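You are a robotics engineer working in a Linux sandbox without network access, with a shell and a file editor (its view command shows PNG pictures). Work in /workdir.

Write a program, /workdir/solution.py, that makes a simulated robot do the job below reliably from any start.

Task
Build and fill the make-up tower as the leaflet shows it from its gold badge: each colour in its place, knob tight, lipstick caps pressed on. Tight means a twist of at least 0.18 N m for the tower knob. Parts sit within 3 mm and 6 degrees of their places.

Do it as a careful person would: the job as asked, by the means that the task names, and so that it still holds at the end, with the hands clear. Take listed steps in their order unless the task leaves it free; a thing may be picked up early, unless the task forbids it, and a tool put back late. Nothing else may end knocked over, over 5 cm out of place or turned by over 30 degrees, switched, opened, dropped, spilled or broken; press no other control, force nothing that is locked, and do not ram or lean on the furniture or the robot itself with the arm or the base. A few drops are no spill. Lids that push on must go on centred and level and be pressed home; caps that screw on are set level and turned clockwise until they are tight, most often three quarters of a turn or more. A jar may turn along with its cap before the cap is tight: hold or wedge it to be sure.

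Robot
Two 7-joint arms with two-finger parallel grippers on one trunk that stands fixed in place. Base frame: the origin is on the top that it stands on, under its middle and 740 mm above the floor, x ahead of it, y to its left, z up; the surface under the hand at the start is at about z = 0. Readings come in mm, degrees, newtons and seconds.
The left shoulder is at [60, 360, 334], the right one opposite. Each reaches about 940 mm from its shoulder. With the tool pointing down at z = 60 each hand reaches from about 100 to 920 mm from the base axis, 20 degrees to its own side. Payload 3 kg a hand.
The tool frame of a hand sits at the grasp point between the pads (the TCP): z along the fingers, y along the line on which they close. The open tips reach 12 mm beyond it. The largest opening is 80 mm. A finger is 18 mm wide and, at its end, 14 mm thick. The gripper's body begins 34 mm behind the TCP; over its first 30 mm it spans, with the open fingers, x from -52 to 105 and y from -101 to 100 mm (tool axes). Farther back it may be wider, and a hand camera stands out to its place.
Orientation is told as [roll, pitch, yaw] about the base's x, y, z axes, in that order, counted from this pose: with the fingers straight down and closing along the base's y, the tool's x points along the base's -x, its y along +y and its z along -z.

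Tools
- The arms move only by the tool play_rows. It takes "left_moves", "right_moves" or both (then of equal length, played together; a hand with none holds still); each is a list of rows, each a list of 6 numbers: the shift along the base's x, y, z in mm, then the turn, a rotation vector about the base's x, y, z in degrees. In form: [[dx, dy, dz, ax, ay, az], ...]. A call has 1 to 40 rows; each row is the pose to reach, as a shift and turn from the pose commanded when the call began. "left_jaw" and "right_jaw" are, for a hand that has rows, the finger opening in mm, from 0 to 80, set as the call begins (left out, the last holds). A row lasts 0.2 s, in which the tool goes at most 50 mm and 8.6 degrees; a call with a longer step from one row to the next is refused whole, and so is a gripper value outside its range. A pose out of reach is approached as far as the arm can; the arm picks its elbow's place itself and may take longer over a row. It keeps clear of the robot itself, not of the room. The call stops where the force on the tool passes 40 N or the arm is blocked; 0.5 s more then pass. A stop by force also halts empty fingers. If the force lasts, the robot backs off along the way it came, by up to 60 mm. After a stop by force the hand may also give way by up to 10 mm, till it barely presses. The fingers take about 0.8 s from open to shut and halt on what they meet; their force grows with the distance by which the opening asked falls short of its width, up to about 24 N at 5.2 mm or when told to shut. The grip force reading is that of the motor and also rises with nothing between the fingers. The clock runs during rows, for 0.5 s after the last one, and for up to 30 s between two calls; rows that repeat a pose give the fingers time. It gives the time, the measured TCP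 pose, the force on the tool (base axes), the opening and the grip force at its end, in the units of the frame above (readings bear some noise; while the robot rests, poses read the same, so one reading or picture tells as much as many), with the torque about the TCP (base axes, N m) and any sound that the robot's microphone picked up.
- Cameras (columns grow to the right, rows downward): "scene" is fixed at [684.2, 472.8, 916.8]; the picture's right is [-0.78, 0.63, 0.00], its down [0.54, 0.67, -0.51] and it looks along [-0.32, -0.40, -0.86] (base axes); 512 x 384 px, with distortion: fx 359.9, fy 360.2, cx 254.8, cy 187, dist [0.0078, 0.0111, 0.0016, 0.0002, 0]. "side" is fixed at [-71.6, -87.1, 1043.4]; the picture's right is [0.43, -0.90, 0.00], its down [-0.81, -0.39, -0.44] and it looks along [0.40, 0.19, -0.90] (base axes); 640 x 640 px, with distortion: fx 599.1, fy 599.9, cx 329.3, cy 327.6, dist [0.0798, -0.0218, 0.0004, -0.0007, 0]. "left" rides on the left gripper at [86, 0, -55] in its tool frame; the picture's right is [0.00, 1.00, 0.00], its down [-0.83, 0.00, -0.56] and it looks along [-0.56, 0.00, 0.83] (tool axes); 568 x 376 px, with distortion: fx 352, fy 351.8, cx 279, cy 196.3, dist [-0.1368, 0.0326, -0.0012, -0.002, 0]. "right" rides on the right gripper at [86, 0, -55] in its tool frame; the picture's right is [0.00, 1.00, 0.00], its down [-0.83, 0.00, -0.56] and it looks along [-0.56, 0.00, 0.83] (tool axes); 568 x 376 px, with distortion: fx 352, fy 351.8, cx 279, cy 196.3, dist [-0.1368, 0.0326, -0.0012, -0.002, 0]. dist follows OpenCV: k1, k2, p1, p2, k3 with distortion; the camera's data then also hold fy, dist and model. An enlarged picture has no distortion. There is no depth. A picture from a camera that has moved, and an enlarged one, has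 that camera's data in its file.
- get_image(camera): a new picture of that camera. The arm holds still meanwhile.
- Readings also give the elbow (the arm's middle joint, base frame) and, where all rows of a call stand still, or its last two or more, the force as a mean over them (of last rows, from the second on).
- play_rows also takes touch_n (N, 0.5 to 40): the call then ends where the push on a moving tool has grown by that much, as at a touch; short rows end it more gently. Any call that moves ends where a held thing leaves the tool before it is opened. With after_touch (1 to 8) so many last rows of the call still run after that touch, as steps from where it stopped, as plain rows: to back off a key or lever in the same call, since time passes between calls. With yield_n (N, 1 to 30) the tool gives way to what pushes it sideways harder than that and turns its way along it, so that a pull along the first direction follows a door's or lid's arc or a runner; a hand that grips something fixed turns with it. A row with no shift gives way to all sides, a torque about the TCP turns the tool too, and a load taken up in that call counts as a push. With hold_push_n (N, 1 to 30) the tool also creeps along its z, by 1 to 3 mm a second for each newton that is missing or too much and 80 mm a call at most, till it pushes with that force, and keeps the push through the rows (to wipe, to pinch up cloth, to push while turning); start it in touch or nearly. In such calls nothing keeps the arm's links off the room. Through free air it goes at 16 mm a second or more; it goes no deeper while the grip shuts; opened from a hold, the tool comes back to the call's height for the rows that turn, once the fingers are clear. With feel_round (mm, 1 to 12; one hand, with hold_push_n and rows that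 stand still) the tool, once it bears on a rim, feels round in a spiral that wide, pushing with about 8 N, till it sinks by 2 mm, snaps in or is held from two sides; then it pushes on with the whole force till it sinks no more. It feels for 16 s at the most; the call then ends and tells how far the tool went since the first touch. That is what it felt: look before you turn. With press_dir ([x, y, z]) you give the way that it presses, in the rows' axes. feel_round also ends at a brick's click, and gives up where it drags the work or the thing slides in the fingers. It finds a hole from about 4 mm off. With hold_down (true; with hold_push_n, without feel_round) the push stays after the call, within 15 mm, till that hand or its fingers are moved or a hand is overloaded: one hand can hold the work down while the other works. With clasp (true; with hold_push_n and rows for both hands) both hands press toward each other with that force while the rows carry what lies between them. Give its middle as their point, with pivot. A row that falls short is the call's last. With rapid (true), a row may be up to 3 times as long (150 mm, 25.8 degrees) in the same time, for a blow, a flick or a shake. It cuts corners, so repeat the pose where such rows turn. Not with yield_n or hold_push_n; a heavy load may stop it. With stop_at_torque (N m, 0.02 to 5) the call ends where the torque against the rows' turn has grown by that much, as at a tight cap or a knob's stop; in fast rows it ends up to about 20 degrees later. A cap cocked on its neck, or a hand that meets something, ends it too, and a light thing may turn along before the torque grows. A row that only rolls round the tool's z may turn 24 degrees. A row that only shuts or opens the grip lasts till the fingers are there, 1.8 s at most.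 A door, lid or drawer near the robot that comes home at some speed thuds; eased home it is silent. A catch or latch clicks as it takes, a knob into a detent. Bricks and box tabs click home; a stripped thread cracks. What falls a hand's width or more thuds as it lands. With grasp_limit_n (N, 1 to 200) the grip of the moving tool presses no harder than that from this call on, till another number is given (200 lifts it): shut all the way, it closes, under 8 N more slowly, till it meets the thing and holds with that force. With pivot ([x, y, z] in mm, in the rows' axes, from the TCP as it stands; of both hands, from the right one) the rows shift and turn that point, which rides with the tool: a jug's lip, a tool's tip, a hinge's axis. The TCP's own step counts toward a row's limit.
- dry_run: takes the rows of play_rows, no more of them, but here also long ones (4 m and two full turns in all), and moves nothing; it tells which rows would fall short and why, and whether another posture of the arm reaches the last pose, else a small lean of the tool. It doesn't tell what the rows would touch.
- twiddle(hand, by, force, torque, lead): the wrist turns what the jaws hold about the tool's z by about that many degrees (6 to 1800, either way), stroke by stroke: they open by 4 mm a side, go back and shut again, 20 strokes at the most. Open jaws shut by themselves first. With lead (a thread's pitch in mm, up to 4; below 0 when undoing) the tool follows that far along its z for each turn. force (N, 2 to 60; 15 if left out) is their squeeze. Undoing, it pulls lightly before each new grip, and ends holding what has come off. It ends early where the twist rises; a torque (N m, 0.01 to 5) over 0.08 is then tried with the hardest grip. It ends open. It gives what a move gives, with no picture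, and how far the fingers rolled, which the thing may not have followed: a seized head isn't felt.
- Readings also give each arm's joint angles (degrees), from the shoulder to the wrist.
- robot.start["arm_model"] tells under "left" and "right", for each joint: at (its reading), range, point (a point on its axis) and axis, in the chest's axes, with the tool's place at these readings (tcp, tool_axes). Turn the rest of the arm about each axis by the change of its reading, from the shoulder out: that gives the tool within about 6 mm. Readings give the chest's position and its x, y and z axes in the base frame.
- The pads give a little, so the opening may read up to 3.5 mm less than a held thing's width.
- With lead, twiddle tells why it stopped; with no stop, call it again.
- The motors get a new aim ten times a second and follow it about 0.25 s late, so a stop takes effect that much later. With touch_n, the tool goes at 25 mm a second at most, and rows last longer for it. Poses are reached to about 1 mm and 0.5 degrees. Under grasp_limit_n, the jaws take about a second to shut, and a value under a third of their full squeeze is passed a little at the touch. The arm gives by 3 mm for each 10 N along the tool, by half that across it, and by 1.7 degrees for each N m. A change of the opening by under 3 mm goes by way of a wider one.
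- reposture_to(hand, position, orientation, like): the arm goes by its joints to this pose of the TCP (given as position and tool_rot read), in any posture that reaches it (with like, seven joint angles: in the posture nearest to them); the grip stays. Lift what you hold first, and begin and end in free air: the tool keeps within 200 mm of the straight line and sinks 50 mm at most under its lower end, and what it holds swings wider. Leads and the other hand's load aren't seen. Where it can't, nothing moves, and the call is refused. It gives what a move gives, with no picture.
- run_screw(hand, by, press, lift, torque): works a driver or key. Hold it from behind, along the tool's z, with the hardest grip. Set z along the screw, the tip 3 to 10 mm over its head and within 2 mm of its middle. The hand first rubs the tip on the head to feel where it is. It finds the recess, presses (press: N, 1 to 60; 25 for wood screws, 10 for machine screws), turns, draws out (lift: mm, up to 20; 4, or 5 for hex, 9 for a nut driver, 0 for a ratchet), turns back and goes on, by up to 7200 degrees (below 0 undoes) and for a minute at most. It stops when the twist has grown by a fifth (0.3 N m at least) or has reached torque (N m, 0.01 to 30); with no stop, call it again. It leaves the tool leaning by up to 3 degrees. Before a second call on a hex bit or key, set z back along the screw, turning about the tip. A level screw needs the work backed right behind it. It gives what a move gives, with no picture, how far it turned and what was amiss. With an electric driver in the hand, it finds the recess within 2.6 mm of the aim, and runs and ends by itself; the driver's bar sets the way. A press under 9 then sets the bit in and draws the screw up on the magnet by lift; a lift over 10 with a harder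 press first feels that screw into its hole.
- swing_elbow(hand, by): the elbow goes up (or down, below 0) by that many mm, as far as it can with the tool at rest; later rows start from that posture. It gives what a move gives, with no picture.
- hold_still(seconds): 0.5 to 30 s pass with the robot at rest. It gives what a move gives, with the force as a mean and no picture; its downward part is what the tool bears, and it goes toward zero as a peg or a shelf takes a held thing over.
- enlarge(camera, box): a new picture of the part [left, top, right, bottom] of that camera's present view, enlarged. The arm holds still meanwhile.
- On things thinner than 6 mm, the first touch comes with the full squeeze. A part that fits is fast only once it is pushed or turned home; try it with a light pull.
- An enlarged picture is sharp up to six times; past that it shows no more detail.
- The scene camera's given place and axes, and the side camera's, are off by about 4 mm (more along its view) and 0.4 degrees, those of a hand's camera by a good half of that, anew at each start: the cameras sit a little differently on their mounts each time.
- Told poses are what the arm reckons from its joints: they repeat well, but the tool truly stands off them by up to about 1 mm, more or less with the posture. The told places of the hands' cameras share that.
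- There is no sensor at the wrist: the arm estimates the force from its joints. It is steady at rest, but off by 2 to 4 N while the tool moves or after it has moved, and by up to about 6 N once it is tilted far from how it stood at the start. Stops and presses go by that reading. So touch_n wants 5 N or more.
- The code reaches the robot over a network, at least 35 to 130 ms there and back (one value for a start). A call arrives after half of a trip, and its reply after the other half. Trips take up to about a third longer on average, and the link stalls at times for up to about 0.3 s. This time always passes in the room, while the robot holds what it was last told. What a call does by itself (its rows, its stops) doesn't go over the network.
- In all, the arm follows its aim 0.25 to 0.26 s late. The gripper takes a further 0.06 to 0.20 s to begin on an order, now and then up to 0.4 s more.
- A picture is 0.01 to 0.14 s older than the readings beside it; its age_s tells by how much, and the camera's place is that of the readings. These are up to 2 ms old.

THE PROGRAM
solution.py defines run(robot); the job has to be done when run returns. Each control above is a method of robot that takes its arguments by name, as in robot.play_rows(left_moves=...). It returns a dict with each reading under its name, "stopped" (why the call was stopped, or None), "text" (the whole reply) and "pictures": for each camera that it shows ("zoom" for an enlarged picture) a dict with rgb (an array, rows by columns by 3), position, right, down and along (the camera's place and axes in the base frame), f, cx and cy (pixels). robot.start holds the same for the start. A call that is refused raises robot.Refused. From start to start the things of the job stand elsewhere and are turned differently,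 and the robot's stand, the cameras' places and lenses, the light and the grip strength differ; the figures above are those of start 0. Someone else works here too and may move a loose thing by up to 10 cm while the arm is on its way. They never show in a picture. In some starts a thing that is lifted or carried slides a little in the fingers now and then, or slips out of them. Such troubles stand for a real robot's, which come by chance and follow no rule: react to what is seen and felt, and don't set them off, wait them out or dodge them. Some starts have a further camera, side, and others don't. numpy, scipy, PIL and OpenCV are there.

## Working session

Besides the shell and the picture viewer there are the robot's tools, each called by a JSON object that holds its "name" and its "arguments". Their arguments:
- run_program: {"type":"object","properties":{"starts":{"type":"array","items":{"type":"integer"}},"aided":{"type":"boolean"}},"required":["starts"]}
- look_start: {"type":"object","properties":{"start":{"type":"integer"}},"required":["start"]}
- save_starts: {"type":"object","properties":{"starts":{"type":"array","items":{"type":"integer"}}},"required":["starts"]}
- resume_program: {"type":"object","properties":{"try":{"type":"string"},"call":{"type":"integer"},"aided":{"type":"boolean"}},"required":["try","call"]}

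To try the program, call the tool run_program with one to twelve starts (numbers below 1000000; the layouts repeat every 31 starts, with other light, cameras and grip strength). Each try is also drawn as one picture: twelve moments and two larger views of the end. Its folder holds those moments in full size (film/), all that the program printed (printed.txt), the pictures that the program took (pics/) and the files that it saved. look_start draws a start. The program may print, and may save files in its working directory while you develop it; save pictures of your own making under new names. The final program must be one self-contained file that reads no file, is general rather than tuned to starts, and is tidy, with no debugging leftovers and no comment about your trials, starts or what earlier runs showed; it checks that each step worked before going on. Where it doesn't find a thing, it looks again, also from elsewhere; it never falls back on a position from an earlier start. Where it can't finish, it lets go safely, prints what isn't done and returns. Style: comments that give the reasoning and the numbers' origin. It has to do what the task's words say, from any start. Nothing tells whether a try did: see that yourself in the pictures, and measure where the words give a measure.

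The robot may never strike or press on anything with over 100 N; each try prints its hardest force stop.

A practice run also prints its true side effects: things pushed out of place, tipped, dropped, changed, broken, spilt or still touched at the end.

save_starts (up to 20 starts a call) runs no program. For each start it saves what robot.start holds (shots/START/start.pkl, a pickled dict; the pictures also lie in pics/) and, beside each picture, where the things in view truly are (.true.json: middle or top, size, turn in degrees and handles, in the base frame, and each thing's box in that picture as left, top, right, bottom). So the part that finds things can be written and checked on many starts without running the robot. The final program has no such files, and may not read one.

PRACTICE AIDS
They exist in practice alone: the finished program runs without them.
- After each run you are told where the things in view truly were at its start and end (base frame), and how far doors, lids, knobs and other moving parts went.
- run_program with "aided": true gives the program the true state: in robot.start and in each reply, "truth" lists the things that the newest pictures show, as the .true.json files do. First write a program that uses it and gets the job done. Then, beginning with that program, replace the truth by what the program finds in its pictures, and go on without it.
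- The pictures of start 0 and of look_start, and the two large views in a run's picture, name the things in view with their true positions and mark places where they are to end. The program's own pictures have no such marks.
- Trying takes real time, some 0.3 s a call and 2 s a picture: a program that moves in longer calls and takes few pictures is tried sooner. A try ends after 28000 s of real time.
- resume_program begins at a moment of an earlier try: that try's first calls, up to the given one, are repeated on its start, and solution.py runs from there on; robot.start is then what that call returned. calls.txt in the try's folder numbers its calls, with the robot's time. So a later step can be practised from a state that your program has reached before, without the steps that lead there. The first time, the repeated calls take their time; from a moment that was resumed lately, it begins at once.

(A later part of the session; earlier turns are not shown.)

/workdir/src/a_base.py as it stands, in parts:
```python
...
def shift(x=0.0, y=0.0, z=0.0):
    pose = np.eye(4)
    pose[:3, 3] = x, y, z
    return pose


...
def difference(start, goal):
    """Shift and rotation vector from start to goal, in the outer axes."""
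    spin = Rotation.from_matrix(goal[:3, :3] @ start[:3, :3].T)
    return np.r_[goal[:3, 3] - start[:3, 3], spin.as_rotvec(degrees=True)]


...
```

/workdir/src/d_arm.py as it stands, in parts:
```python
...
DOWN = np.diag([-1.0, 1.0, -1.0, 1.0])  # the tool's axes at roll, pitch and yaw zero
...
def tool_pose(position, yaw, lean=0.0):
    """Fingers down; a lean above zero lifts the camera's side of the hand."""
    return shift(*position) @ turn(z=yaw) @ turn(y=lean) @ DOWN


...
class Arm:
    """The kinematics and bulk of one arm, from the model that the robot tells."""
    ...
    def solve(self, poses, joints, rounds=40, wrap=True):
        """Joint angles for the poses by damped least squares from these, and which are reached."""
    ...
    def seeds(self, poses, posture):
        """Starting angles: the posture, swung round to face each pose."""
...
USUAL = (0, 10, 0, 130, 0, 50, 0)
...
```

```bash
cd /workdir; ls; ls src dev runs; cat src/a_base.py; cat src/d_arm.py
```

```text
dev
pics
runs
shots
solution.py
src
start0
dev:
__pycache__
dev
g1.pkl
g2.pkl
k0.py
lib0.py
m.png
m2.png
m2.py
m3.py
m4.py
m5.py
meas.py
mk.py
mont.py
ov.py
room.py
runs

runs:
003_start0
004_start1
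005_start1
006_start32
007_start1
008_start1

src:
a_base.py
d_arm.py
"""Builds and fills the make-up tower with two arms and their hand cameras."""
import itertools
from collections import namedtuple

import cv2
import numpy as np
from scipy.ndimage import map_coordinates
from scipy.optimize import least_squares
from scipy.spatial.transform import Rotation

HANDS = ("left", "right")


class Trouble(Exception):
    """A step did not work out; whoever catches it tries again or gives up."""


# ---------------------------------------------------------------- poses and solids
# Poses are 4 x 4 matrices. Lengths are in mm, angles in degrees.

def shift(x=0.0, y=0.0, z=0.0):
    pose = np.eye(4)
    pose[:3, 3] = x, y, z
    return pose


def turn(x=0.0, y=0.0, z=0.0):
    """The turn by this rotation vector."""
    pose = np.eye(4)
    pose[:3, :3] = Rotation.from_rotvec([x, y, z], degrees=True).as_matrix()
    return pose


def inverse(pose):
    return np.linalg.inv(pose)


def carried(pose, points):
    """The points, given in the pose's frame, in the outer frame."""
    return np.asarray(points, float) @ pose[:3, :3].T + pose[:3, 3]


def difference(start, goal):
    """Shift and rotation vector from start to goal, in the outer axes."""
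    spin = Rotation.from_matrix(goal[:3, :3] @ start[:3, :3].T)
    return np.r_[goal[:3, 3] - start[:3, 3], spin.as_rotvec(degrees=True)]


def nudged(pose, change):
    """The counterpart of difference: the pose after that shift and turn."""
    moved = turn(*change[3:]) @ pose
    moved[:3, 3] = pose[:3, 3] + change[:3]
    return moved


def heading(pose):
    return np.degrees(np.arctan2(pose[1, 0], pose[0, 0]))


def slant(pose):
    """The angle between the pose's z and the vertical."""
    return np.degrees(np.arccos(np.clip(pose[2, 2], -1, 1)))


def apart(a, b):
    """The level distance between two poses."""
    return np.linalg.norm(a[:2, 3] - b[:2, 3])


def unit(vectors):
    return vectors / (np.linalg.norm(vectors, axis=-1, keepdims=True) + 1e-12)


Solid = namedtuple("Solid", "pose half round")  # a box, or a cylinder along its z


def cylinder(radius, low, high, x=0.0, y=0.0):
    return Solid(shift(x, y, (low + high) / 2), np.array([radius, radius, (high - low) / 2]), True)


def box(xs, ys, zs):
    spans = np.array([xs, ys, zs], float)
    return Solid(shift(*spans.mean(1)), np.abs(spans[:, 1] - spans[:, 0]) / 2, False)


def placed(pose, solids):
    return [Solid(pose @ solid.pose, solid.half, solid.round) for solid in solids]


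def fourfold(solids):
    return [solid for k in range(4) for solid in placed(turn(z=90 * k), solids)]


def distance(points, solid):
    """From each point to the solid's surface, below zero inside it."""
    local = (points - solid.pose[:3, 3]) @ solid.pose[:3, :3]
    if solid.round:
        out = np.stack([np.hypot(local[..., 0], local[..., 1]), np.abs(local[..., 2])], -1)
        out -= solid.half[1:]
    else:
        out = np.abs(local) - solid.half
    return np.linalg.norm(np.maximum(out, 0), axis=-1) + np.minimum(out.max(-1), 0)


def clearance(centres, radii, solids, enough=60.0):
    """The least gap between balls (the last but one axis) and solids, up to `enough`."""
    gap = np.full(centres.shape[:-2], enough)
    flat = centres.reshape(-1, 3)
    reach = np.max(radii) + enough
    low, high = flat.min(0) - reach, flat.max(0) + reach
    for solid in solids:
        extent = np.abs(solid.pose[:3, :3]) @ solid.half
        middle = solid.pose[:3, 3]
        if (middle + extent > low).all() and (middle - extent < high).all():
            gap = np.minimum(gap, (distance(centres, solid) - radii).min(-1))
    return gap


# ---------------------------------------------------------------- the arms

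DOWN = np.diag([-1.0, 1.0, -1.0, 1.0])  # the tool's axes at roll, pitch and yaw zero
CAMERA = np.array([86.0, 0.0, -55.0])  # the hand camera in the tool frame
CAMERA_LEAN = 34.0  # the angle between its view and the tool's z
PAD = 3.5  # the pads run from 5 behind the TCP to 12 beyond it; this is their middle

# The post between the arms with its foot and bracket, from pictures.
POST = [cylinder(42, 0, 70), box((-100, 75), (-35, 35), (70, 150)), cylinder(28, 150, 1200)]


def tool_pose(position, yaw, lean=0.0):
    """Fingers down; a lean above zero lifts the camera's side of the hand."""
    return shift(*position) @ turn(z=yaw) @ turn(y=lean) @ DOWN


def beads(start, end, count, radius):
    return np.c_[np.linspace(start, end, count), np.full(count, radius)]


def hand_balls(opening):
    """Balls (x, y, z, radius) in the tool frame that fill the gripper.

    A finger is 14 thick at its pad and flares to 26 at 21 behind the TCP.
    """
    balls = [beads((x, -89, -46), (x, 89, -46), 15, 12) for x in (-8, 8)]
    balls += [beads((0, -72, -72), (0, 72, -72), 7, 30), beads((0, -72, -122), (0, 72, -122), 2, 22),
              beads((-39, 0, -57), (-39, 0, -76), 2, 16), beads((88, 0, -64), (88, 0, -64), 1, 22),
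              beads((40, 0, -86), (60, 0, -78), 2, 10), beads((0, 0, -128), (0, 0, -215), 3, 47)]
    for side, x in itertools.product((-1, 1), (-7, 0, 7)):
        tip, knuckle = side * (opening / 2 + 12), side * (opening / 2 + 24)
        balls += [beads((x, tip, 10), (1.1 * x, knuckle, -21), 6, 2),
                  beads((x, side * (opening / 2 + 2), 10), (1.1 * x, knuckle, -30), 2, 2)]
    return np.vstack(balls)


class Arm:
    """The kinematics and bulk of one arm, from the model that the robot tells."""

    def __init__(self, model, chest):
        self.at = np.array(model["at"], float)
        self.low, self.high = np.array(model["range"], float).T
        self.points = carried(chest, model["point"])
        self.axes = unit(np.array(model["axis"]) @ chest[:3, :3].T)
        self.tool_at = shift(*carried(chest, model["tcp"]))
        axes = chest[:3, :3] @ np.array(model["tool_axes"]).T
        self.tool_at[:3, :3] = Rotation.from_matrix(axes).as_matrix()
        self.shoulder = shoulder = self.points[0]
        upper, elbow, wrist = self.points[2:5]
        forearm = wrist + self.axes[4] * ((elbow - wrist) @ self.axes[4])
        # The links are tubes of some 115 across; the joints' housings stand out along their axes.
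        links = {1: [beads(shoulder - 72 * self.axes[1], shoulder + 72 * self.axes[1], 3, 58)],
                 2: [beads(shoulder, upper, 6, 60)[1:]],
                 3: [beads(elbow - 55 * self.axes[3], elbow + 55 * self.axes[3], 3, 58)],
                 4: [beads(forearm, wrist, 7, 56)[:-1]],
                 5: [beads(wrist - 75 * self.axes[5], wrist + 75 * self.axes[5], 3, 52)]}
        self.link_of = np.concatenate([[k] * len(b) for k, rows in links.items() for b in rows])
        self.link_balls = np.vstack([b for rows in links.values() for b in rows])
        x, y = shoulder[:2]
        self.foot = [cylinder(74, 0, 25, x, y), cylinder(64, 25, 140, x, y), cylinder(57, 140, 390, x, y),
                     box((x - 155, x), (y - 95, y + 95), (0, 25)), box((x - 130, x), (y - 65, y + 65), (25, 110))]

    def links(self, joints):
        """For rows of joint angles, how each link has moved from the model's posture."""
        angles = np.radians(joints - self.at)
        step = np.tile(np.eye(4), (len(joints), 1, 1))
        moves = [step.copy()]
        for axis, point, angle in zip(self.axes, self.points, angles.T):
            step[:, :3, :3] = Rotation.from_rotvec(angle[:, None] * axis).as_matrix()
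            step[:, :3, 3] = point - step[:, :3, :3] @ point
            moves.append(moves[-1] @ step)
        return np.stack(moves, 1)

    def tool(self, joints):
        return self.links(joints)[:, 7] @ self.tool_at

    def balls(self, joints, in_hand):
        """Centres and radii of the links' balls, followed by those given in the tool frame."""
        links = self.links(joints)
        moves = links[:, self.link_of]
        on_arm = np.einsum("nbij,bj->nbi", moves[..., :3, :3], self.link_balls[:, :3]) + moves[..., :3, 3]
        tool = links[:, 7] @ self.tool_at
        on_tool = in_hand[:, :3] @ tool[:, :3, :3].transpose(0, 2, 1) + tool[:, None, :3, 3]
        return np.concatenate([on_arm, on_tool], 1), np.r_[self.link_balls[:, 3], in_hand[:, 3]]

    def slack(self, joints):
        """How far the joints are from their nearest end."""
        return np.minimum(joints - self.low, self.high - joints).min(-1)

    def solve(self, poses, joints, rounds=40, wrap=True):
        """Joint angles for the poses by damped least squares from these, and which are reached."""
        joints = np.array(joints, float)
        low, high = self.low + 1.5, self.high - 1.5
        middle = (low[6] + high[6]) / 2
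        low[6], high[6] = -np.inf, np.inf  # the last joint is wrapped into its range afterwards
        for k in range(rounds + 1):
            links = self.links(joints)
            tool = links[:, 7] @ self.tool_at
            spin = Rotation.from_matrix(poses[:, :3, :3] @ tool[:, :3, :3].transpose(0, 2, 1))
            error = np.c_[(poses[:, :3, 3] - tool[:, :3, 3]) / 300, spin.as_rotvec()]
            if k == rounds:
                break
            axes = np.einsum("nkij,kj->nki", links[:, :7, :3, :3], self.axes)
            points = np.einsum("nkij,kj->nki", links[:, :7, :3, :3], self.points) + links[:, :7, :3, 3]
            slopes = np.concatenate([np.cross(axes, tool[:, None, :3, 3] - points) / 300, axes], 2)
            # The spare freedom eases joints out of the last 15 degrees of their range.
            wish = np.radians(np.maximum(low + 15 - joints, 0) - np.maximum(joints - high + 15, 0))
            wish *= 0.3 * (k < rounds - 4)
            # A joint that is pressed against its end leaves the work to the others.
            pull = np.einsum("nki,ni->nk", slopes, error)
            slopes[((joints <= low) & (pull < 0)) | ((joints >= high) & (pull > 0))] = 0
            rest = error - np.einsum("nki,nk->ni", slopes, wish)
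            square = slopes.transpose(0, 2, 1) @ slopes + 1e-3 * np.eye(6)
            step = wish + (slopes @ np.linalg.solve(square, rest[..., None]))[..., 0]
            step *= np.minimum(1, 0.4 / (np.abs(step).max(1, keepdims=True) + 1e-9))
            joints = np.clip(joints + np.degrees(step), low, high)
        if wrap:
            joints[:, 6] = (joints[:, 6] - middle + 180) % 360 - 180 + middle
        return joints, (np.linalg.norm(error, axis=1) < 1 / 300) & (self.slack(joints) > 1)

    def seeds(self, poses, posture):
        """Starting angles: the posture, swung round to face each pose."""
        towards = poses[:, :3, 3] - 150 * poses[:, :3, 2] - self.shoulder
        joints = np.tile(np.array(posture, float), (len(poses), 1))
        joints[:, 0] += np.degrees(np.arctan2(towards[:, 1], towards[:, 0])) * self.axes[0, 2]
        # The last joint starts so that the hand is already turned the right way round.
        reached = self.tool(joints)
        spin = Rotation.from_matrix(reached[:, :3, :3].transpose(0, 2, 1) @ poses[:, :3, :3]).as_quat()
        joints[:, 6] += np.degrees(2 * np.arctan2(spin[:, 2], spin[:, 3])) * (self.axes[6] @ self.tool_at[:3, 2])
        return joints


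# Elbow up is the usual posture. It folds to some 280 from the arm's own axis; nearer things
# take a wrist that is turned over, or an elbow that lies out to the side.
USUAL = (0, 10, 0, 130, 0, 50, 0)
UNUSUAL = [(0, 12, 0, 165, 150, 0, 0), (0, 12, 0, 165, -150, 0, 0),
           (15, 12, 0, 165, 90, 0, 0), (-15, 12, 0, 165, -90, 0, 0),
           (60, 60, -80, 150, 50, 80, 0), (-60, 60, 80, 150, -50, 80, 0)]
```

```bash
cd /workdir; cat solution.py; cat dev/lib0.py; cat dev/mk.py; cat dev/ov.py
```

```text
exec(open('/workdir/src/a_base.py').read()); exec(open('/workdir/src/d_arm.py').read())
import time
def run(robot):
    st=robot.start; print([k for k in st])
    chest=shift(*st['chest position'])
    A={h:Arm(st['arm_model'][h],chest) for h in HANDS}
    def rp(h,T,q):
        o=Rotation.from_matrix(T[:3,:3]@DOWN[:3,:3]).as_euler('xyz',degrees=True); t=time.time()
        try: r=robot.reposture_to(hand=h,position=T[:3,3].tolist(),orientation=o.tolist(),like=[float(x) for x in q])
        except robot.Refused as e: print('REFUSED',np.round(q),e); return
        print(round(time.time()-t,1),'t',r['time'],np.round(T[:3,3]),r[h+'_position'],np.round(o,1),r[h+'_tool_rot'],np.round(q),r[h+'_joint angles'],r['stopped'],[k for k in r if k not in st])
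    def go(h,T,post):
        q,ok=A[h].solve(T[None],A[h].seeds(T[None],post)); print('ik',ok); rp(h,T,q[0])
    go('left',tool_pose([330,400,560],0),USUAL)
    h='right'
    go(h,tool_pose([380,-330,250],0),USUAL)
    go(h,tool_pose([380,-330,250],-170),USUAL)
    go(h,tool_pose([280,-380,135],-170),UNUSUAL[0])
    for rows in ([[-40,0,-30,0,0,0],[-80,0,-70,0,0,0],[-80,0,-105,0,0,0]],[[-40,0,-30,0,0,0],[-90,0,-70,0,0,0],[-90,0,-105,0,0,0]],[[-40,0,-30,0,0,0],[-100,0,-70,0,0,0],[-100,0,-105,0,0,0]]): print(robot.dry_run(right_moves=rows))
    r=robot.play_rows(right_moves=[[-20,0,-10,0,0,0],[-40,0,-30,0,0,0],[-60,0,-45,0,0,0]]); print(r['right_position'],r['right_joint angles'])
    r=robot.play_rows(right_moves=[[20,0,10,0,0,0],[40,0,30,0,0,0],[60,0,45,0,0,0]]); print(r['right_position'],r['right_joint angles'])
    go(h,tool_pose([380,-330,250],-170),USUAL)
    go(h,tool_pose([330,-400,560],0),USUAL)
    go('left',tool_pose([200,-330,130],-90,-10),USUAL)
    for rows in ([[0,0,-100,0,0,0]],[[0,-30,-100,0,0,0]],[[0,-60,-100,0,0,0]]): print(robot.dry_run(left_moves=rows)['text'])
import numpy as np, json, pickle, time, os
from scipy.spatial.transform import Rotation as Rot
R0=np.diag([-1.,1,-1])
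CAM=np.array([86.,0,-55]); ALONG=np.array([-.5618,0,.8273])
def toolR(rpy): return Rot.from_euler('xyz',rpy,degrees=True).as_matrix()@R0
class X:
    def __init__(s,robot):
        s.robot=robot; s.r=robot.start; s.log=[]
        s.cmd={h:s.pose(h) for h in ('left','right')}
    def pose(s,h): return np.array(s.r[h+'_position']),toolR(s.r[h+'_tool_rot'])
    def show(s,h,tag=''):
        r=s.r; p,R=s.pose(h); c,Rc=s.cmd[h]
        print(tag,'t',r['time'],h,r[h+'_position'],r[h+'_tool_rot'],'err',np.round(p-c,1),np.round(Rot.from_matrix(R@Rc.T).as_rotvec(degrees=True),1),'F',r[h+'_force'],r[h+'_ft_torque'],'w',r[h+'_width'],r[h+'_finger_force'],r['stopped'])
    def go(s,h,p,R,jaw=None,step=40,hold=0,**kw):
        if np.shape(R)==(3,): R=toolR(R)
        p=np.array(p,float); p0,Ra=s.cmd[h]
        d=p-p0; rv=Rot.from_matrix(R@Ra.T).as_rotvec(degrees=True)
        n=int(max(np.linalg.norm(d)/step,np.linalg.norm(rv)/8))+1
        rows=[[*(d*(i+1)/n),*(rv*(i+1)/n)] for i in range(n)]; rows+=[rows[-1]]*hold
        kw[h+'_moves']=[[float(x) for x in r] for r in rows]
        if jaw is not None: kw[h+'_jaw']=jaw
        s.r=s.robot.play_rows(**kw); s.cmd[h]=(p,R)
        s.show(h,'go')
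        if s.r['stopped']: print(s.r['text']); s.cmd[h]=s.pose(h)
    def view(s,h,P,d,yaw,pitch=0,**kw):
        R=toolR([0,pitch,yaw]); c=np.array(P)-d*R@ALONG
        s.go(h,c-R@CAM,R,**kw)
    def pic(s,h,tag,zoom=None,at=None):
        if zoom is None: p=s.robot.get_image(camera=h)['pictures'][h]
        else:
            u,v=at if at is not None else (279,196)
            w,hh=284/zoom,188/zoom
            u=np.clip(u,w,568-w); v=np.clip(v,hh,376-hh)
            p=s.robot.enlarge(camera=h,box=[float(u-w),float(v-hh),float(u+w),float(v+hh)])['pictures']['zoom']
        s.log.append(dict(tag=tag,hand=h,pic=p,read={k:v for k,v in s.r.items() if k not in('pictures','text')}))
        return p
    def save(s): pickle.dump(s.log,open('log.pkl','wb'))
import pickle,sys,cv2,numpy as np
def mont(ims,n=3,out='dev/m.png',s=1):
    h=max(i.shape[0] for i in ims); w=max(i.shape[1] for i in ims)
    P=[]
    for i in ims:
        z=np.zeros((h,w,3),np.uint8); z[:i.shape[0],:i.shape[1]]=i; P.append(z)
    while len(P)%n: P.append(np.zeros((h,w,3),np.uint8))
    m=np.vstack([np.hstack(P[i:i+n]) for i in range(0,len(P),n)])
    if s!=1: m=cv2.resize(m,None,fx=s,fy=s,interpolation=cv2.INTER_CUBIC if s>1 else cv2.INTER_AREA)
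    cv2.imwrite(out,m[...,::-1])
if __name__=='__main__':
    L=pickle.load(open(sys.argv[1],'rb')); idx=eval(sys.argv[2]) if len(sys.argv)>2 else range(len(L))
    ims=[]
    for i in idx:
        im=L[i]['pic']['rgb'].copy(); cv2.putText(im,f"{i} {L[i]['tag']}",(3,15),0,.5,(255,255,0),1); ims.append(im)
    mont(ims,int(sys.argv[3]) if len(sys.argv)>3 else 3, s=float(sys.argv[4]) if len(sys.argv)>4 else 1)
import pickle, json, glob, numpy as np, cv2
from PIL import Image
for s in range(31):
    d=pickle.load(open(f'shots/{s}/start.pkl','rb'))
    T={}
    for f in glob.glob(f'shots/{s}/pics/*.true.json'):
        for t in json.load(open(f))['things']:
            T[(t['name'],tuple(t['centre']))]=t
    print('--',s,list(d['pictures']), d['left_position'],d['right_position'], d['chest position'] if 'chest position' in d else [k for k in d if 'chest' in k], np.round(d['pictures']['scene']['position']))
    print('   ', '; '.join(f"{t['name'].replace('make-up ','').replace('lipstick','L').replace('divider ','')} {t['centre'][0]:.0f},{t['centre'][1]:.0f},{t['yaw']:.0f}" for k,t in sorted(T.items())))
```

View /workdir/start0/pics/000_scene.png

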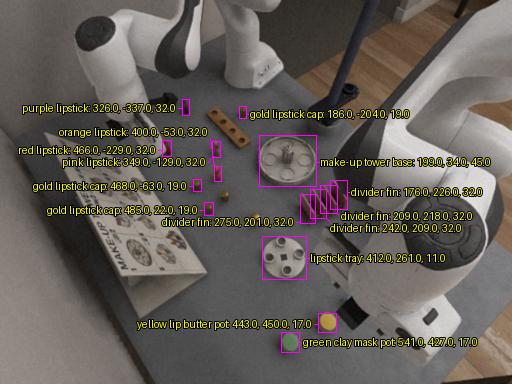

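```bash
cd /workdir; python3 -c "
import pickle
for r in ('004_start1','005_start1','006_start32'):
    L=pickle.load(open(f'runs/{r}/log.pkl','rb'))
    print(r,[(i,l['tag']) for i,l in enumerate(L)])
"; python3 dev/mk.py runs/004_start1/log.pkl '[0,2,4,6,8,9,10,11,12]' 3; cat dev/m5.py; python3 dev/ov.py | head -20
```

```text
004_start1 [(0, 'base0'), (1, 'base45'), (2, 'base90'), (3, 'base135'), (4, 'basetop'), (5, 'basetopz'), (6, 'baseside'), (7, 'basesidez'), (8, 'basesidez2'), (9, 'lip'), (10, 'lip'), (11, 'over'), (12, 'tray'), (13, 'traytop'), (14, 'trayside'), (15, 'fins'), (16, 'fins2'), (17, 'pot'), (18, 'cap')]
005_start1 [(0, 'grip'), (1, 'grip'), (2, 'grip2'), (3, 'grip2'), (4, 'grip3'), (5, 'pole'), (6, 'fins'), (7, 'fins'), (8, 'fins'), (9, 'pot'), (10, 'cap'), (11, 'knob')]
006_start32 [(0, 'front'), (1, 'front'), (2, 'side'), (3, 'side'), (4, 'pad'), (5, 'pad'), (6, 'own'), (7, 'own'), (8, 'own')]
from meas import *
import meas
L=pickle.load(open('runs/004_start1/log.pkl','rb')); L5=pickle.load(open('runs/005_start1/log.pkl','rb'))
_,cal=pickle.load(open('dev/g2.pkl','rb'))
def sor(spec):
    def m(g,p):
        c=p['position']; d=np.array([g['x']-c[0],g['y']-c[1]]); D=np.linalg.norm(d); a0=np.arctan2(d[1],d[0]); E=[]
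        V=lambda k: g[k] if isinstance(k,str) else k
        for s in spec:
            if s[0] in 'nf':
                r,z=V(s[1]),V(s[2]); a=a0+(np.pi if s[0]=='n' else 0)+np.linspace(-1.2,1.2,20)
                E.append((np.c_[g['x']+r*np.cos(a),g['y']+r*np.sin(a),0*a+z],np.c_[-np.sin(a),np.cos(a),0*a]))
            else:
                r=V(s[1])
                for sg in (1,-1):
                    a=a0+np.pi+sg*np.arccos(r/D); q=[g['x']+r*np.cos(a),g['y']+r*np.sin(a)]
                    E.append(line(q+[V(s[2])],q+[V(s[3])],12))
        return np.vstack([e[0] for e in E]),np.vstack([e[1] for e in E])
    return m
ims=[]
def do(pics,spec,g,fixed=()):
    m=sor(spec)
    g,_=fit(pics,m,g,['x','y'],cal,False,reaches=(14,10))
    g,_=fit(pics,m,g,[k for k in g if k not in fixed],cal,False,reaches=(8,5,3,2))
    ims.append(draw(pics[0],m(g,pics[0])[0],cal,2)[:,200:850])
do([L[9]['pic'],L[10]['pic']],[('s','r',0,'z1'),('n','r',0),('n','r','z1'),('s','rc',40,'z2'),('n','rc','z1'),('n','rb','z2'),('s','rb',54,58),('f','rt','z3')],dict(x=475,y=-279,r=10,z1=33,rc=7.6,z2=50,rb=6,rt=3.5,z3=64))
do([L5[10]['pic']],[('s','r',0,34),('n','r',0),('f','r','z1')],dict(x=534,y=40,r=10.3,z1=37))
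do([L5[9]['pic']],[('s','r',0,20),('n','r',0),('n','R','z1'),('s','R','z1',32),('f','R','z2')],dict(x=224,y=-56,r=19,R=19.5,z1=21,z2=32.5))
from m3 import back
print(back(L5[11]['pic'],195,50,cal,z=0))
b=back(L5[11]['pic'],195,50,cal,z=0); c=L5[11]['pic']['position']; d=(b-c)[:2]; d/=np.linalg.norm(d); q=b[:2]+12*d
meas.offs=offs
do([L5[11]['pic']],[('n','rf',0),('s','rn',8,17),('s','R',23,32),('f','R','z2'),('n','rf','zf'),('n','rn','zn')],dict(x=q[0],y=q[1],rf=12,rn=7.5,R=12.5,z2=33,zf=3,zn=17.5))
mont(ims,2)
-- 0 ['scene', 'right', 'left', 'side'] [472.3, 472.8, 353.3] [554.6, -102.5, 264.2] [0.0, -0.2, 334.0] [684. 473. 917.]
    blue night cream pot 364,459,95; fin 176,226,-104; fin 209,218,-104; fin 242,209,-104; fin 275,201,-104; gold L cap 186,-204,45; gold L cap 468,-63,-144; gold L cap 485,22,88; green clay mask pot 541,427,-8; L tray 412,261,-121; tower base 199,34,-85; orange L 400,-53,-159; pink L 349,-129,-126; purple L 326,-337,-73; red L 466,-229,-36; yellow lip butter pot 443,450,-46
-- 1 ['scene', 'right', 'left', 'side'] [475.1, 251.5, 349.9] [620.0, -240.8, 305.8] [0.1, 0.0, 334.0] [ 279. -651.  769.]
    black eye gel pot 477,349,-138; blue night cream pot 224,-56,-101; fin 158,170,-100; fin 191,164,-100; fin 225,158,-100; fin 258,152,-100; gold L cap 198,-360,40; gold L cap 534,40,-117; green clay mask pot 374,445,105; L tray 478,206,-91; tower base 350,0,-90; orange L 475,-279,-17; pink L 404,-330,-176; purple L 215,-130,76; red L 453,-189,-50; yellow lip butter pot 308,312,-83
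-- 2 ['scene', 'right', 'left', 'side'] [440.2, 422.8, 347.2] [565.8, -77.1, 303.9] [0.1, -0.1, 333.9] [ 469. -524.  901.]
    black eye gel pot 328,196,159; blue night cream pot 326,300,-146; fin 154,191,-84; fin 187,194,-84; fin 221,198,-84; fin 255,202,-84; gold L cap 285,-226,111; gold L cap 499,-288,-84; green clay mask pot 238,351,-21; L tray 442,58,-88; tower base 243,39,90; orange L 223,-94,65; pink L 123,-227,-88; purple L 366,-38,-17; red L 470,-47,38; yellow lip butter pot 36,206,108
-- 3 ['scene', 'right', 'left', 'side'] [354.2, 537.7, 291.9] [485.1, 5.2, 266.3] [-0.1, -0.1, 333.9] [ -64. -136.  923.]
    black eye gel pot 351,669,60; blue night cream pot 500,495,-120; fin 246,384,-81; fin 280,390,-81; fin 313,395,-81; fin 347,401,-81; gold L cap 139,-1,126; gold L cap 522,-44,-56; green clay mask pot 158,469,-13; L tray 572,371,-79; tower base 250,230,87; orange L 466,-84,-62; pink L 494,51,-4; purple L 413,-12,124; red L 458,131,159; yellow lip butter pot 382,492,116
-- 4 ['scene', 'right', 'left', 'side'] [488.6, 280.0, 291.8] [583.5, -209.2, 249.1] [-0.0, -0.0, 334.0] [  94.  962. 1006.]
    black eye gel pot 382,428,3; blue night cream pot 294,-11,-39; fin 246,216,-109; fin 278,205,-109; fin 311,194,-109; fin 343,183,-109; gold L cap 162,-236,24; gold L cap 512,-212,-160; green clay mask pot 233,388,-140; L tray 509,229,-78; tower base 471,35,175; orange L 261,49,74; pink L 320,-134,-167; purple L 300,-434,41; red L 481,-325,56; yellow lip butter pot 229,111,-126
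-- 5 ['scene', 'right', 'left', 'side'] [544.8, 167.7, 273.5] [482.1, -255.5, 328.9] [0.0, -0.0, 334.1] [382. 833. 601.]
    black eye gel pot 298,264,-43; blue night cream pot 199,69,41; fin 197,165,-88; fin 231,166,-88; fin 265,168,-88; fin 299,169,-88; gold L cap 428,-268,86; gold L cap 464,-151,169; green clay mask pot 423,416,8; L tray 428,187,-144; tower base 340,-21,-94; orange L 384,-181,84; pink L 117,-13,87; purple L 505,-69,-13; red L 444,-212,-116; yellow lip butter pot 530,-5,-119
-- 6 ['scene', 'right', 'left', 'side'] [520.7, 396.3, 314.8] [535.4, -128.8, 250.9] [-0.1, 0.1, 334.0] [266. 675. 839.]
    black eye gel pot 497,186,-171; blue night cream pot 467,288,-44; fin 277,263,-113; fin 309,250,-113; fin 340,237,-113; fin 371,223,-113; gold L cap 499,-19,-170; gold L cap 567,88,109; green clay mask pot 188,238,-172; L tray 269,388,81; tower base 174,37,-3; orange L 548,-88,-41; pink L 365,146,-125; purple L 364,-55,165; red L 409,-173,-20; yellow lip butter pot 493,116,-106
-- 7 ['scene', 'right', 'left', 'side'] [514.0, -96.9, 261.4] [387.1, -533.4, 296.3] [-0.0, 0.1, 334.0] [-253.  207.  831.]
    black eye gel pot -71,-64,75; blue night cream pot 24,-198,42; fin 245,-17,-68; fin 276,-4,-68; fin 308,8,-68; fin 339,21,-68; gold L cap 222,-417,105; gold L cap 456,-331,92; green clay mask pot 58,131,103; L tray 429,-148,6; tower base 250,-200,-90; orange L 345,-455,107; pink L 468,-449,67; purple L 244,-341,146; red L 161,-69,-174; yellow lip butter pot 411,119,-94
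-- 8 ['scene', 'right', 'left', 'side'] [595.3, 321.8, 352.6] [501.3, -196.6, 303.3] [0.1, 0.0, 334.1] [187. 721. 863.]
    black eye gel pot 213,407,-155; blue night cream pot 264,478,-44; fin 256,170,-73; fin 288,179,-73; fin 321,189,-73; fin 353,199,-73; gold L cap 135,-69,166; gold L cap 507,71,166; green clay mask pot 159,78,-27; L tray 483,221,-152; tower base 375,15,-172; orange L 549,-207,-154; pink L 536,-85,-14; purple L 431,-262,148; red L 527,-22,45; yellow lip butter pot 96,154,-168
-- 9 ['scene', 'right', 'left', 'side'] [596.1, -30.4, 346.1] [503.6, -485.1, 319.1] [0.0, -0.0, 334.0] [  23. -751.  828.]
    black eye gel pot 221,298,100; blue night cream pot 326,223,-74; fin 290,-4,-83; fin 324,0,-83; fin 358,4,-83; fin 391,9,-83; gold L cap 375,-407,117; gold L cap 532,-254,179; green clay mask pot 143,94,-21; L tray 157,-137,171; tower base 379,-186,118; orange L 421,-409,-123; pink L 562,-376,-90; purple L 161,-458,115; red L 228,-264,-138; yellow lip butter pot 421,104,-56
```

View /workdir/dev/m.png

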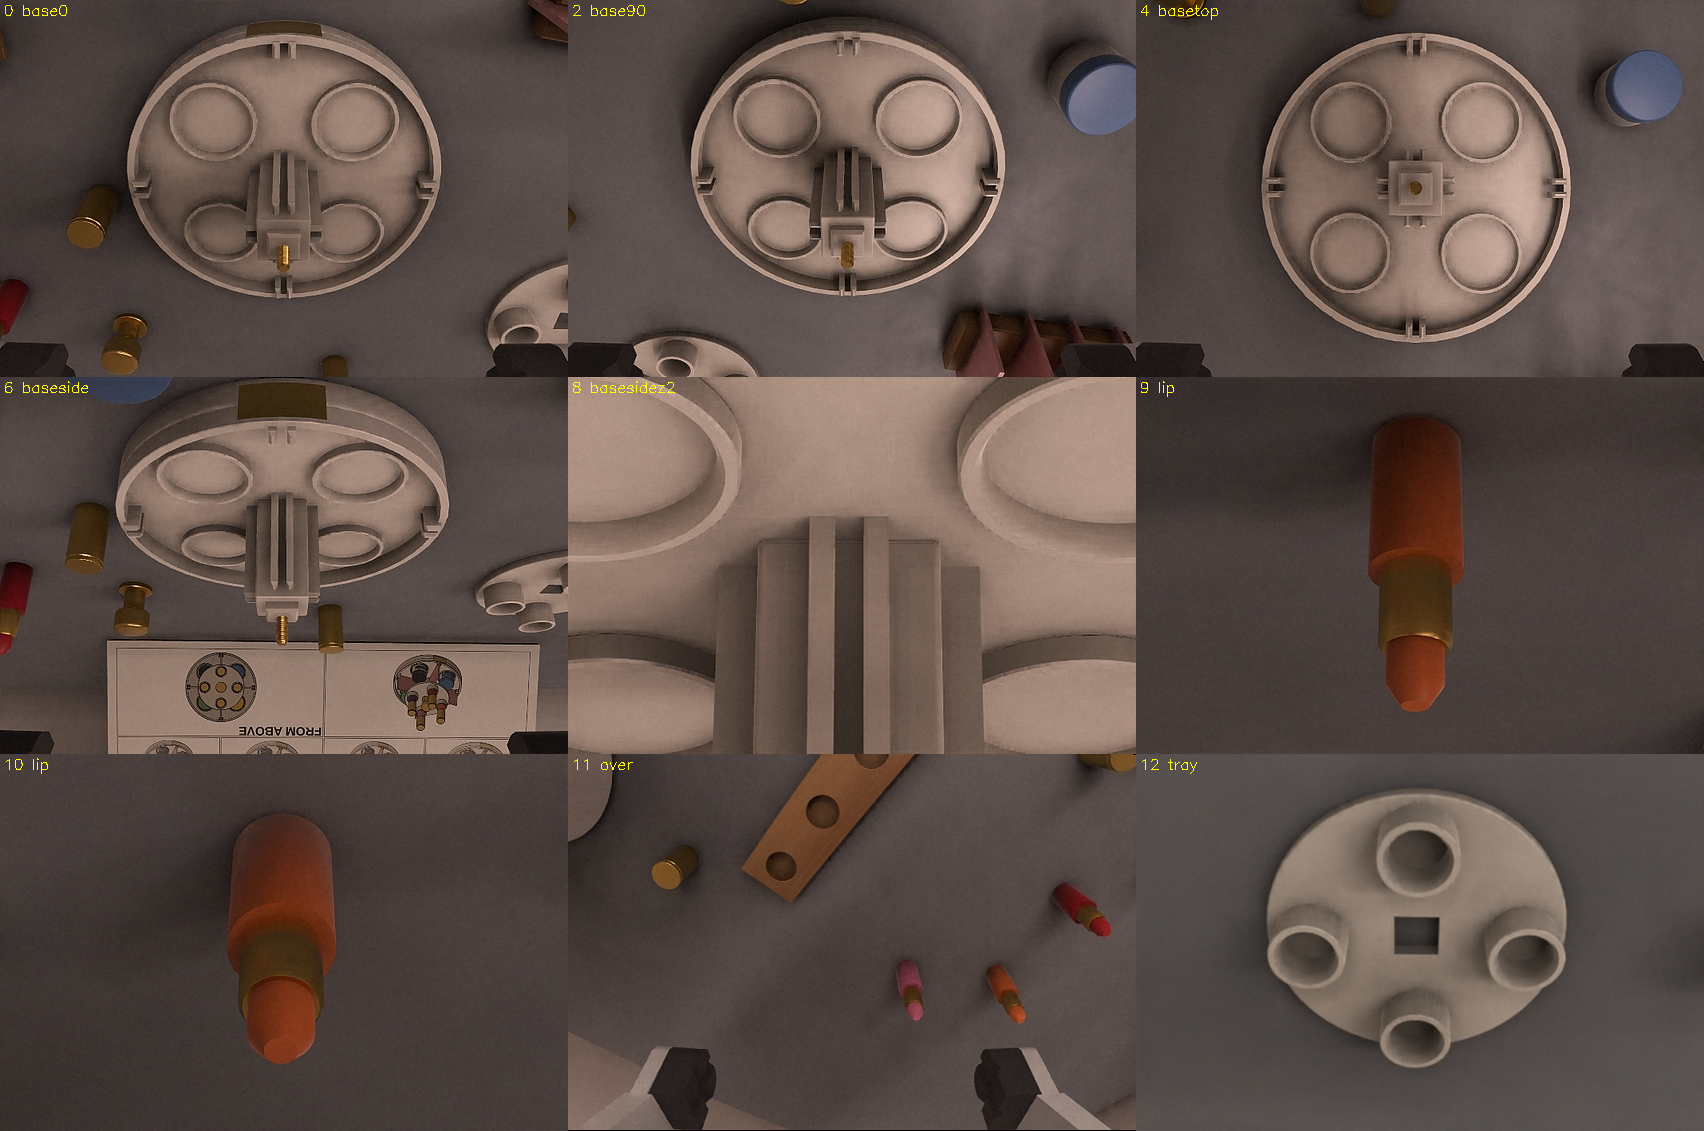

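```bash
cd /workdir; cat > dev/k1.py <<'E'
exec(open('/workdir/src/a_base.py').read()); exec(open('/workdir/src/d_arm.py').read())
import pickle
st=pickle.load(open('/workdir/shots/1/start.pkl','rb'))
A=Arm(st['arm_model']['right'],shift(*st['chest position']))
print(A.low,A.high,A.at); print(np.round(A.points)); print(np.round(A.axes,2)); print(np.round(A.tool_at,2))
rs=np.arange(90,1000,5)
for z in (25,60,120,200,260):
  out=[]
  for lean in (-45,-30,-15,0,15,30,40,45,50,55):
    P=np.array([tool_pose([60+r,-360,z],0,lean) for r in rs])
    q,ok=A.solve(P,A.seeds(P,USUAL))
    ok&=(np.abs(q[:,4])<20)
    out.append(f"{lean}:{rs[ok].min()}-{rs[ok].max()}")
  print(z,*out)
E
python3 dev/k1.py
```

```text
[-164.  -99. -164.    6. -164.  -33. -209.] [164.  99. 164. 174. 164. 179. 119.] [  7.65   5.57   4.48 115.54  -0.5   58.89  12.44]
[[  60. -360.  334.]
 [  60. -360.  334.]
 [  90. -356.  648.]
 [ 171. -339.  641.]
 [ 534. -260.  513.]
 [ 534. -260.  513.]
 [ 620. -241.  406.]]
[[ 0.    0.    1.  ]
 [-0.13  0.99  0.  ]
 [ 0.1   0.01  1.  ]
 [-0.21  0.98  0.01]
 [ 0.84  0.18 -0.52]
 [-0.21  0.98  0.  ]
 [ 0.    0.   -1.  ]]
[[  -1.     0.     0.   619.8]
 [   0.     1.     0.  -240.9]
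 [  -0.     0.    -1.   305.9]
 [   0.     0.     0.     1. ]]
25 -45:680-890 -30:500-875 -15:315-845 0:285-800 15:235-745 30:180-685 40:135-645 45:115-625 50:90-610 55:90-590
60 -45:660-900 -30:465-885 -15:340-850 0:300-805 15:250-750 30:190-690 40:150-650 45:130-630 50:110-610 55:90-595
120 -45:615-915 -30:390-895 -15:355-855 0:310-805 15:255-750 30:195-690 40:155-655 45:140-635 50:120-615 55:100-600
200 -45:495-925 -30:400-900 -15:355-855 0:300-805 15:235-745 30:170-685 40:140-650 45:125-630 50:110-615 55:95-595
260 -45:430-925 -30:390-895 -15:335-850 0:260-795 15:190-735 30:130-675 40:95-640 45:90-620 50:90-605 55:90-590
```

```bash
cd /workdir; cat > solution.py <<'E'
exec(open('/workdir/src/a_base.py').read()); exec(open('/workdir/src/d_arm.py').read())
import time
def run(robot):
    st=robot.start
    def pose(r,h): return shift(*r[h+'_position'])@np.block([[Rotation.from_euler('xyz',r[h+'_tool_rot'],degrees=True).as_matrix(),np.zeros((3,1))],[np.zeros((1,3)),np.ones((1,1))]])@DOWN
    h='right'; T0=pose(st,h)
    def P(r,az,z,rel,lean): return tool_pose([60+r*np.cos(np.radians(az)),-360+r*np.sin(np.radians(az)),z],az+rel,lean)
    for az,z,rel,lean in [(0,25,0,0),(0,25,0,15),(0,25,0,30),(0,25,0,45),(0,25,0,55),(0,120,0,0),(0,120,0,30),(0,120,0,45),(0,200,0,0),(0,200,0,45),(0,25,90,0),(0,25,-90,0),(0,25,150,-30),(70,25,0,45),(-70,25,0,45),(0,60,45,0),(110,25,0,0),(110,25,0,20)]:
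        rs=list(range(400,80,-10))
        rows=[difference(T0,P(400,az/2,200,rel/2,lean/2)).tolist()]+[difference(T0,P(r,az,z,rel,lean)).tolist() for r in rs]
        t=time.time(); r=robot.dry_run(right_moves=rows)
        print((az,z,rel,lean),round(time.time()-t,1),r['text'][:420])
E
```

```text
(no output)
```

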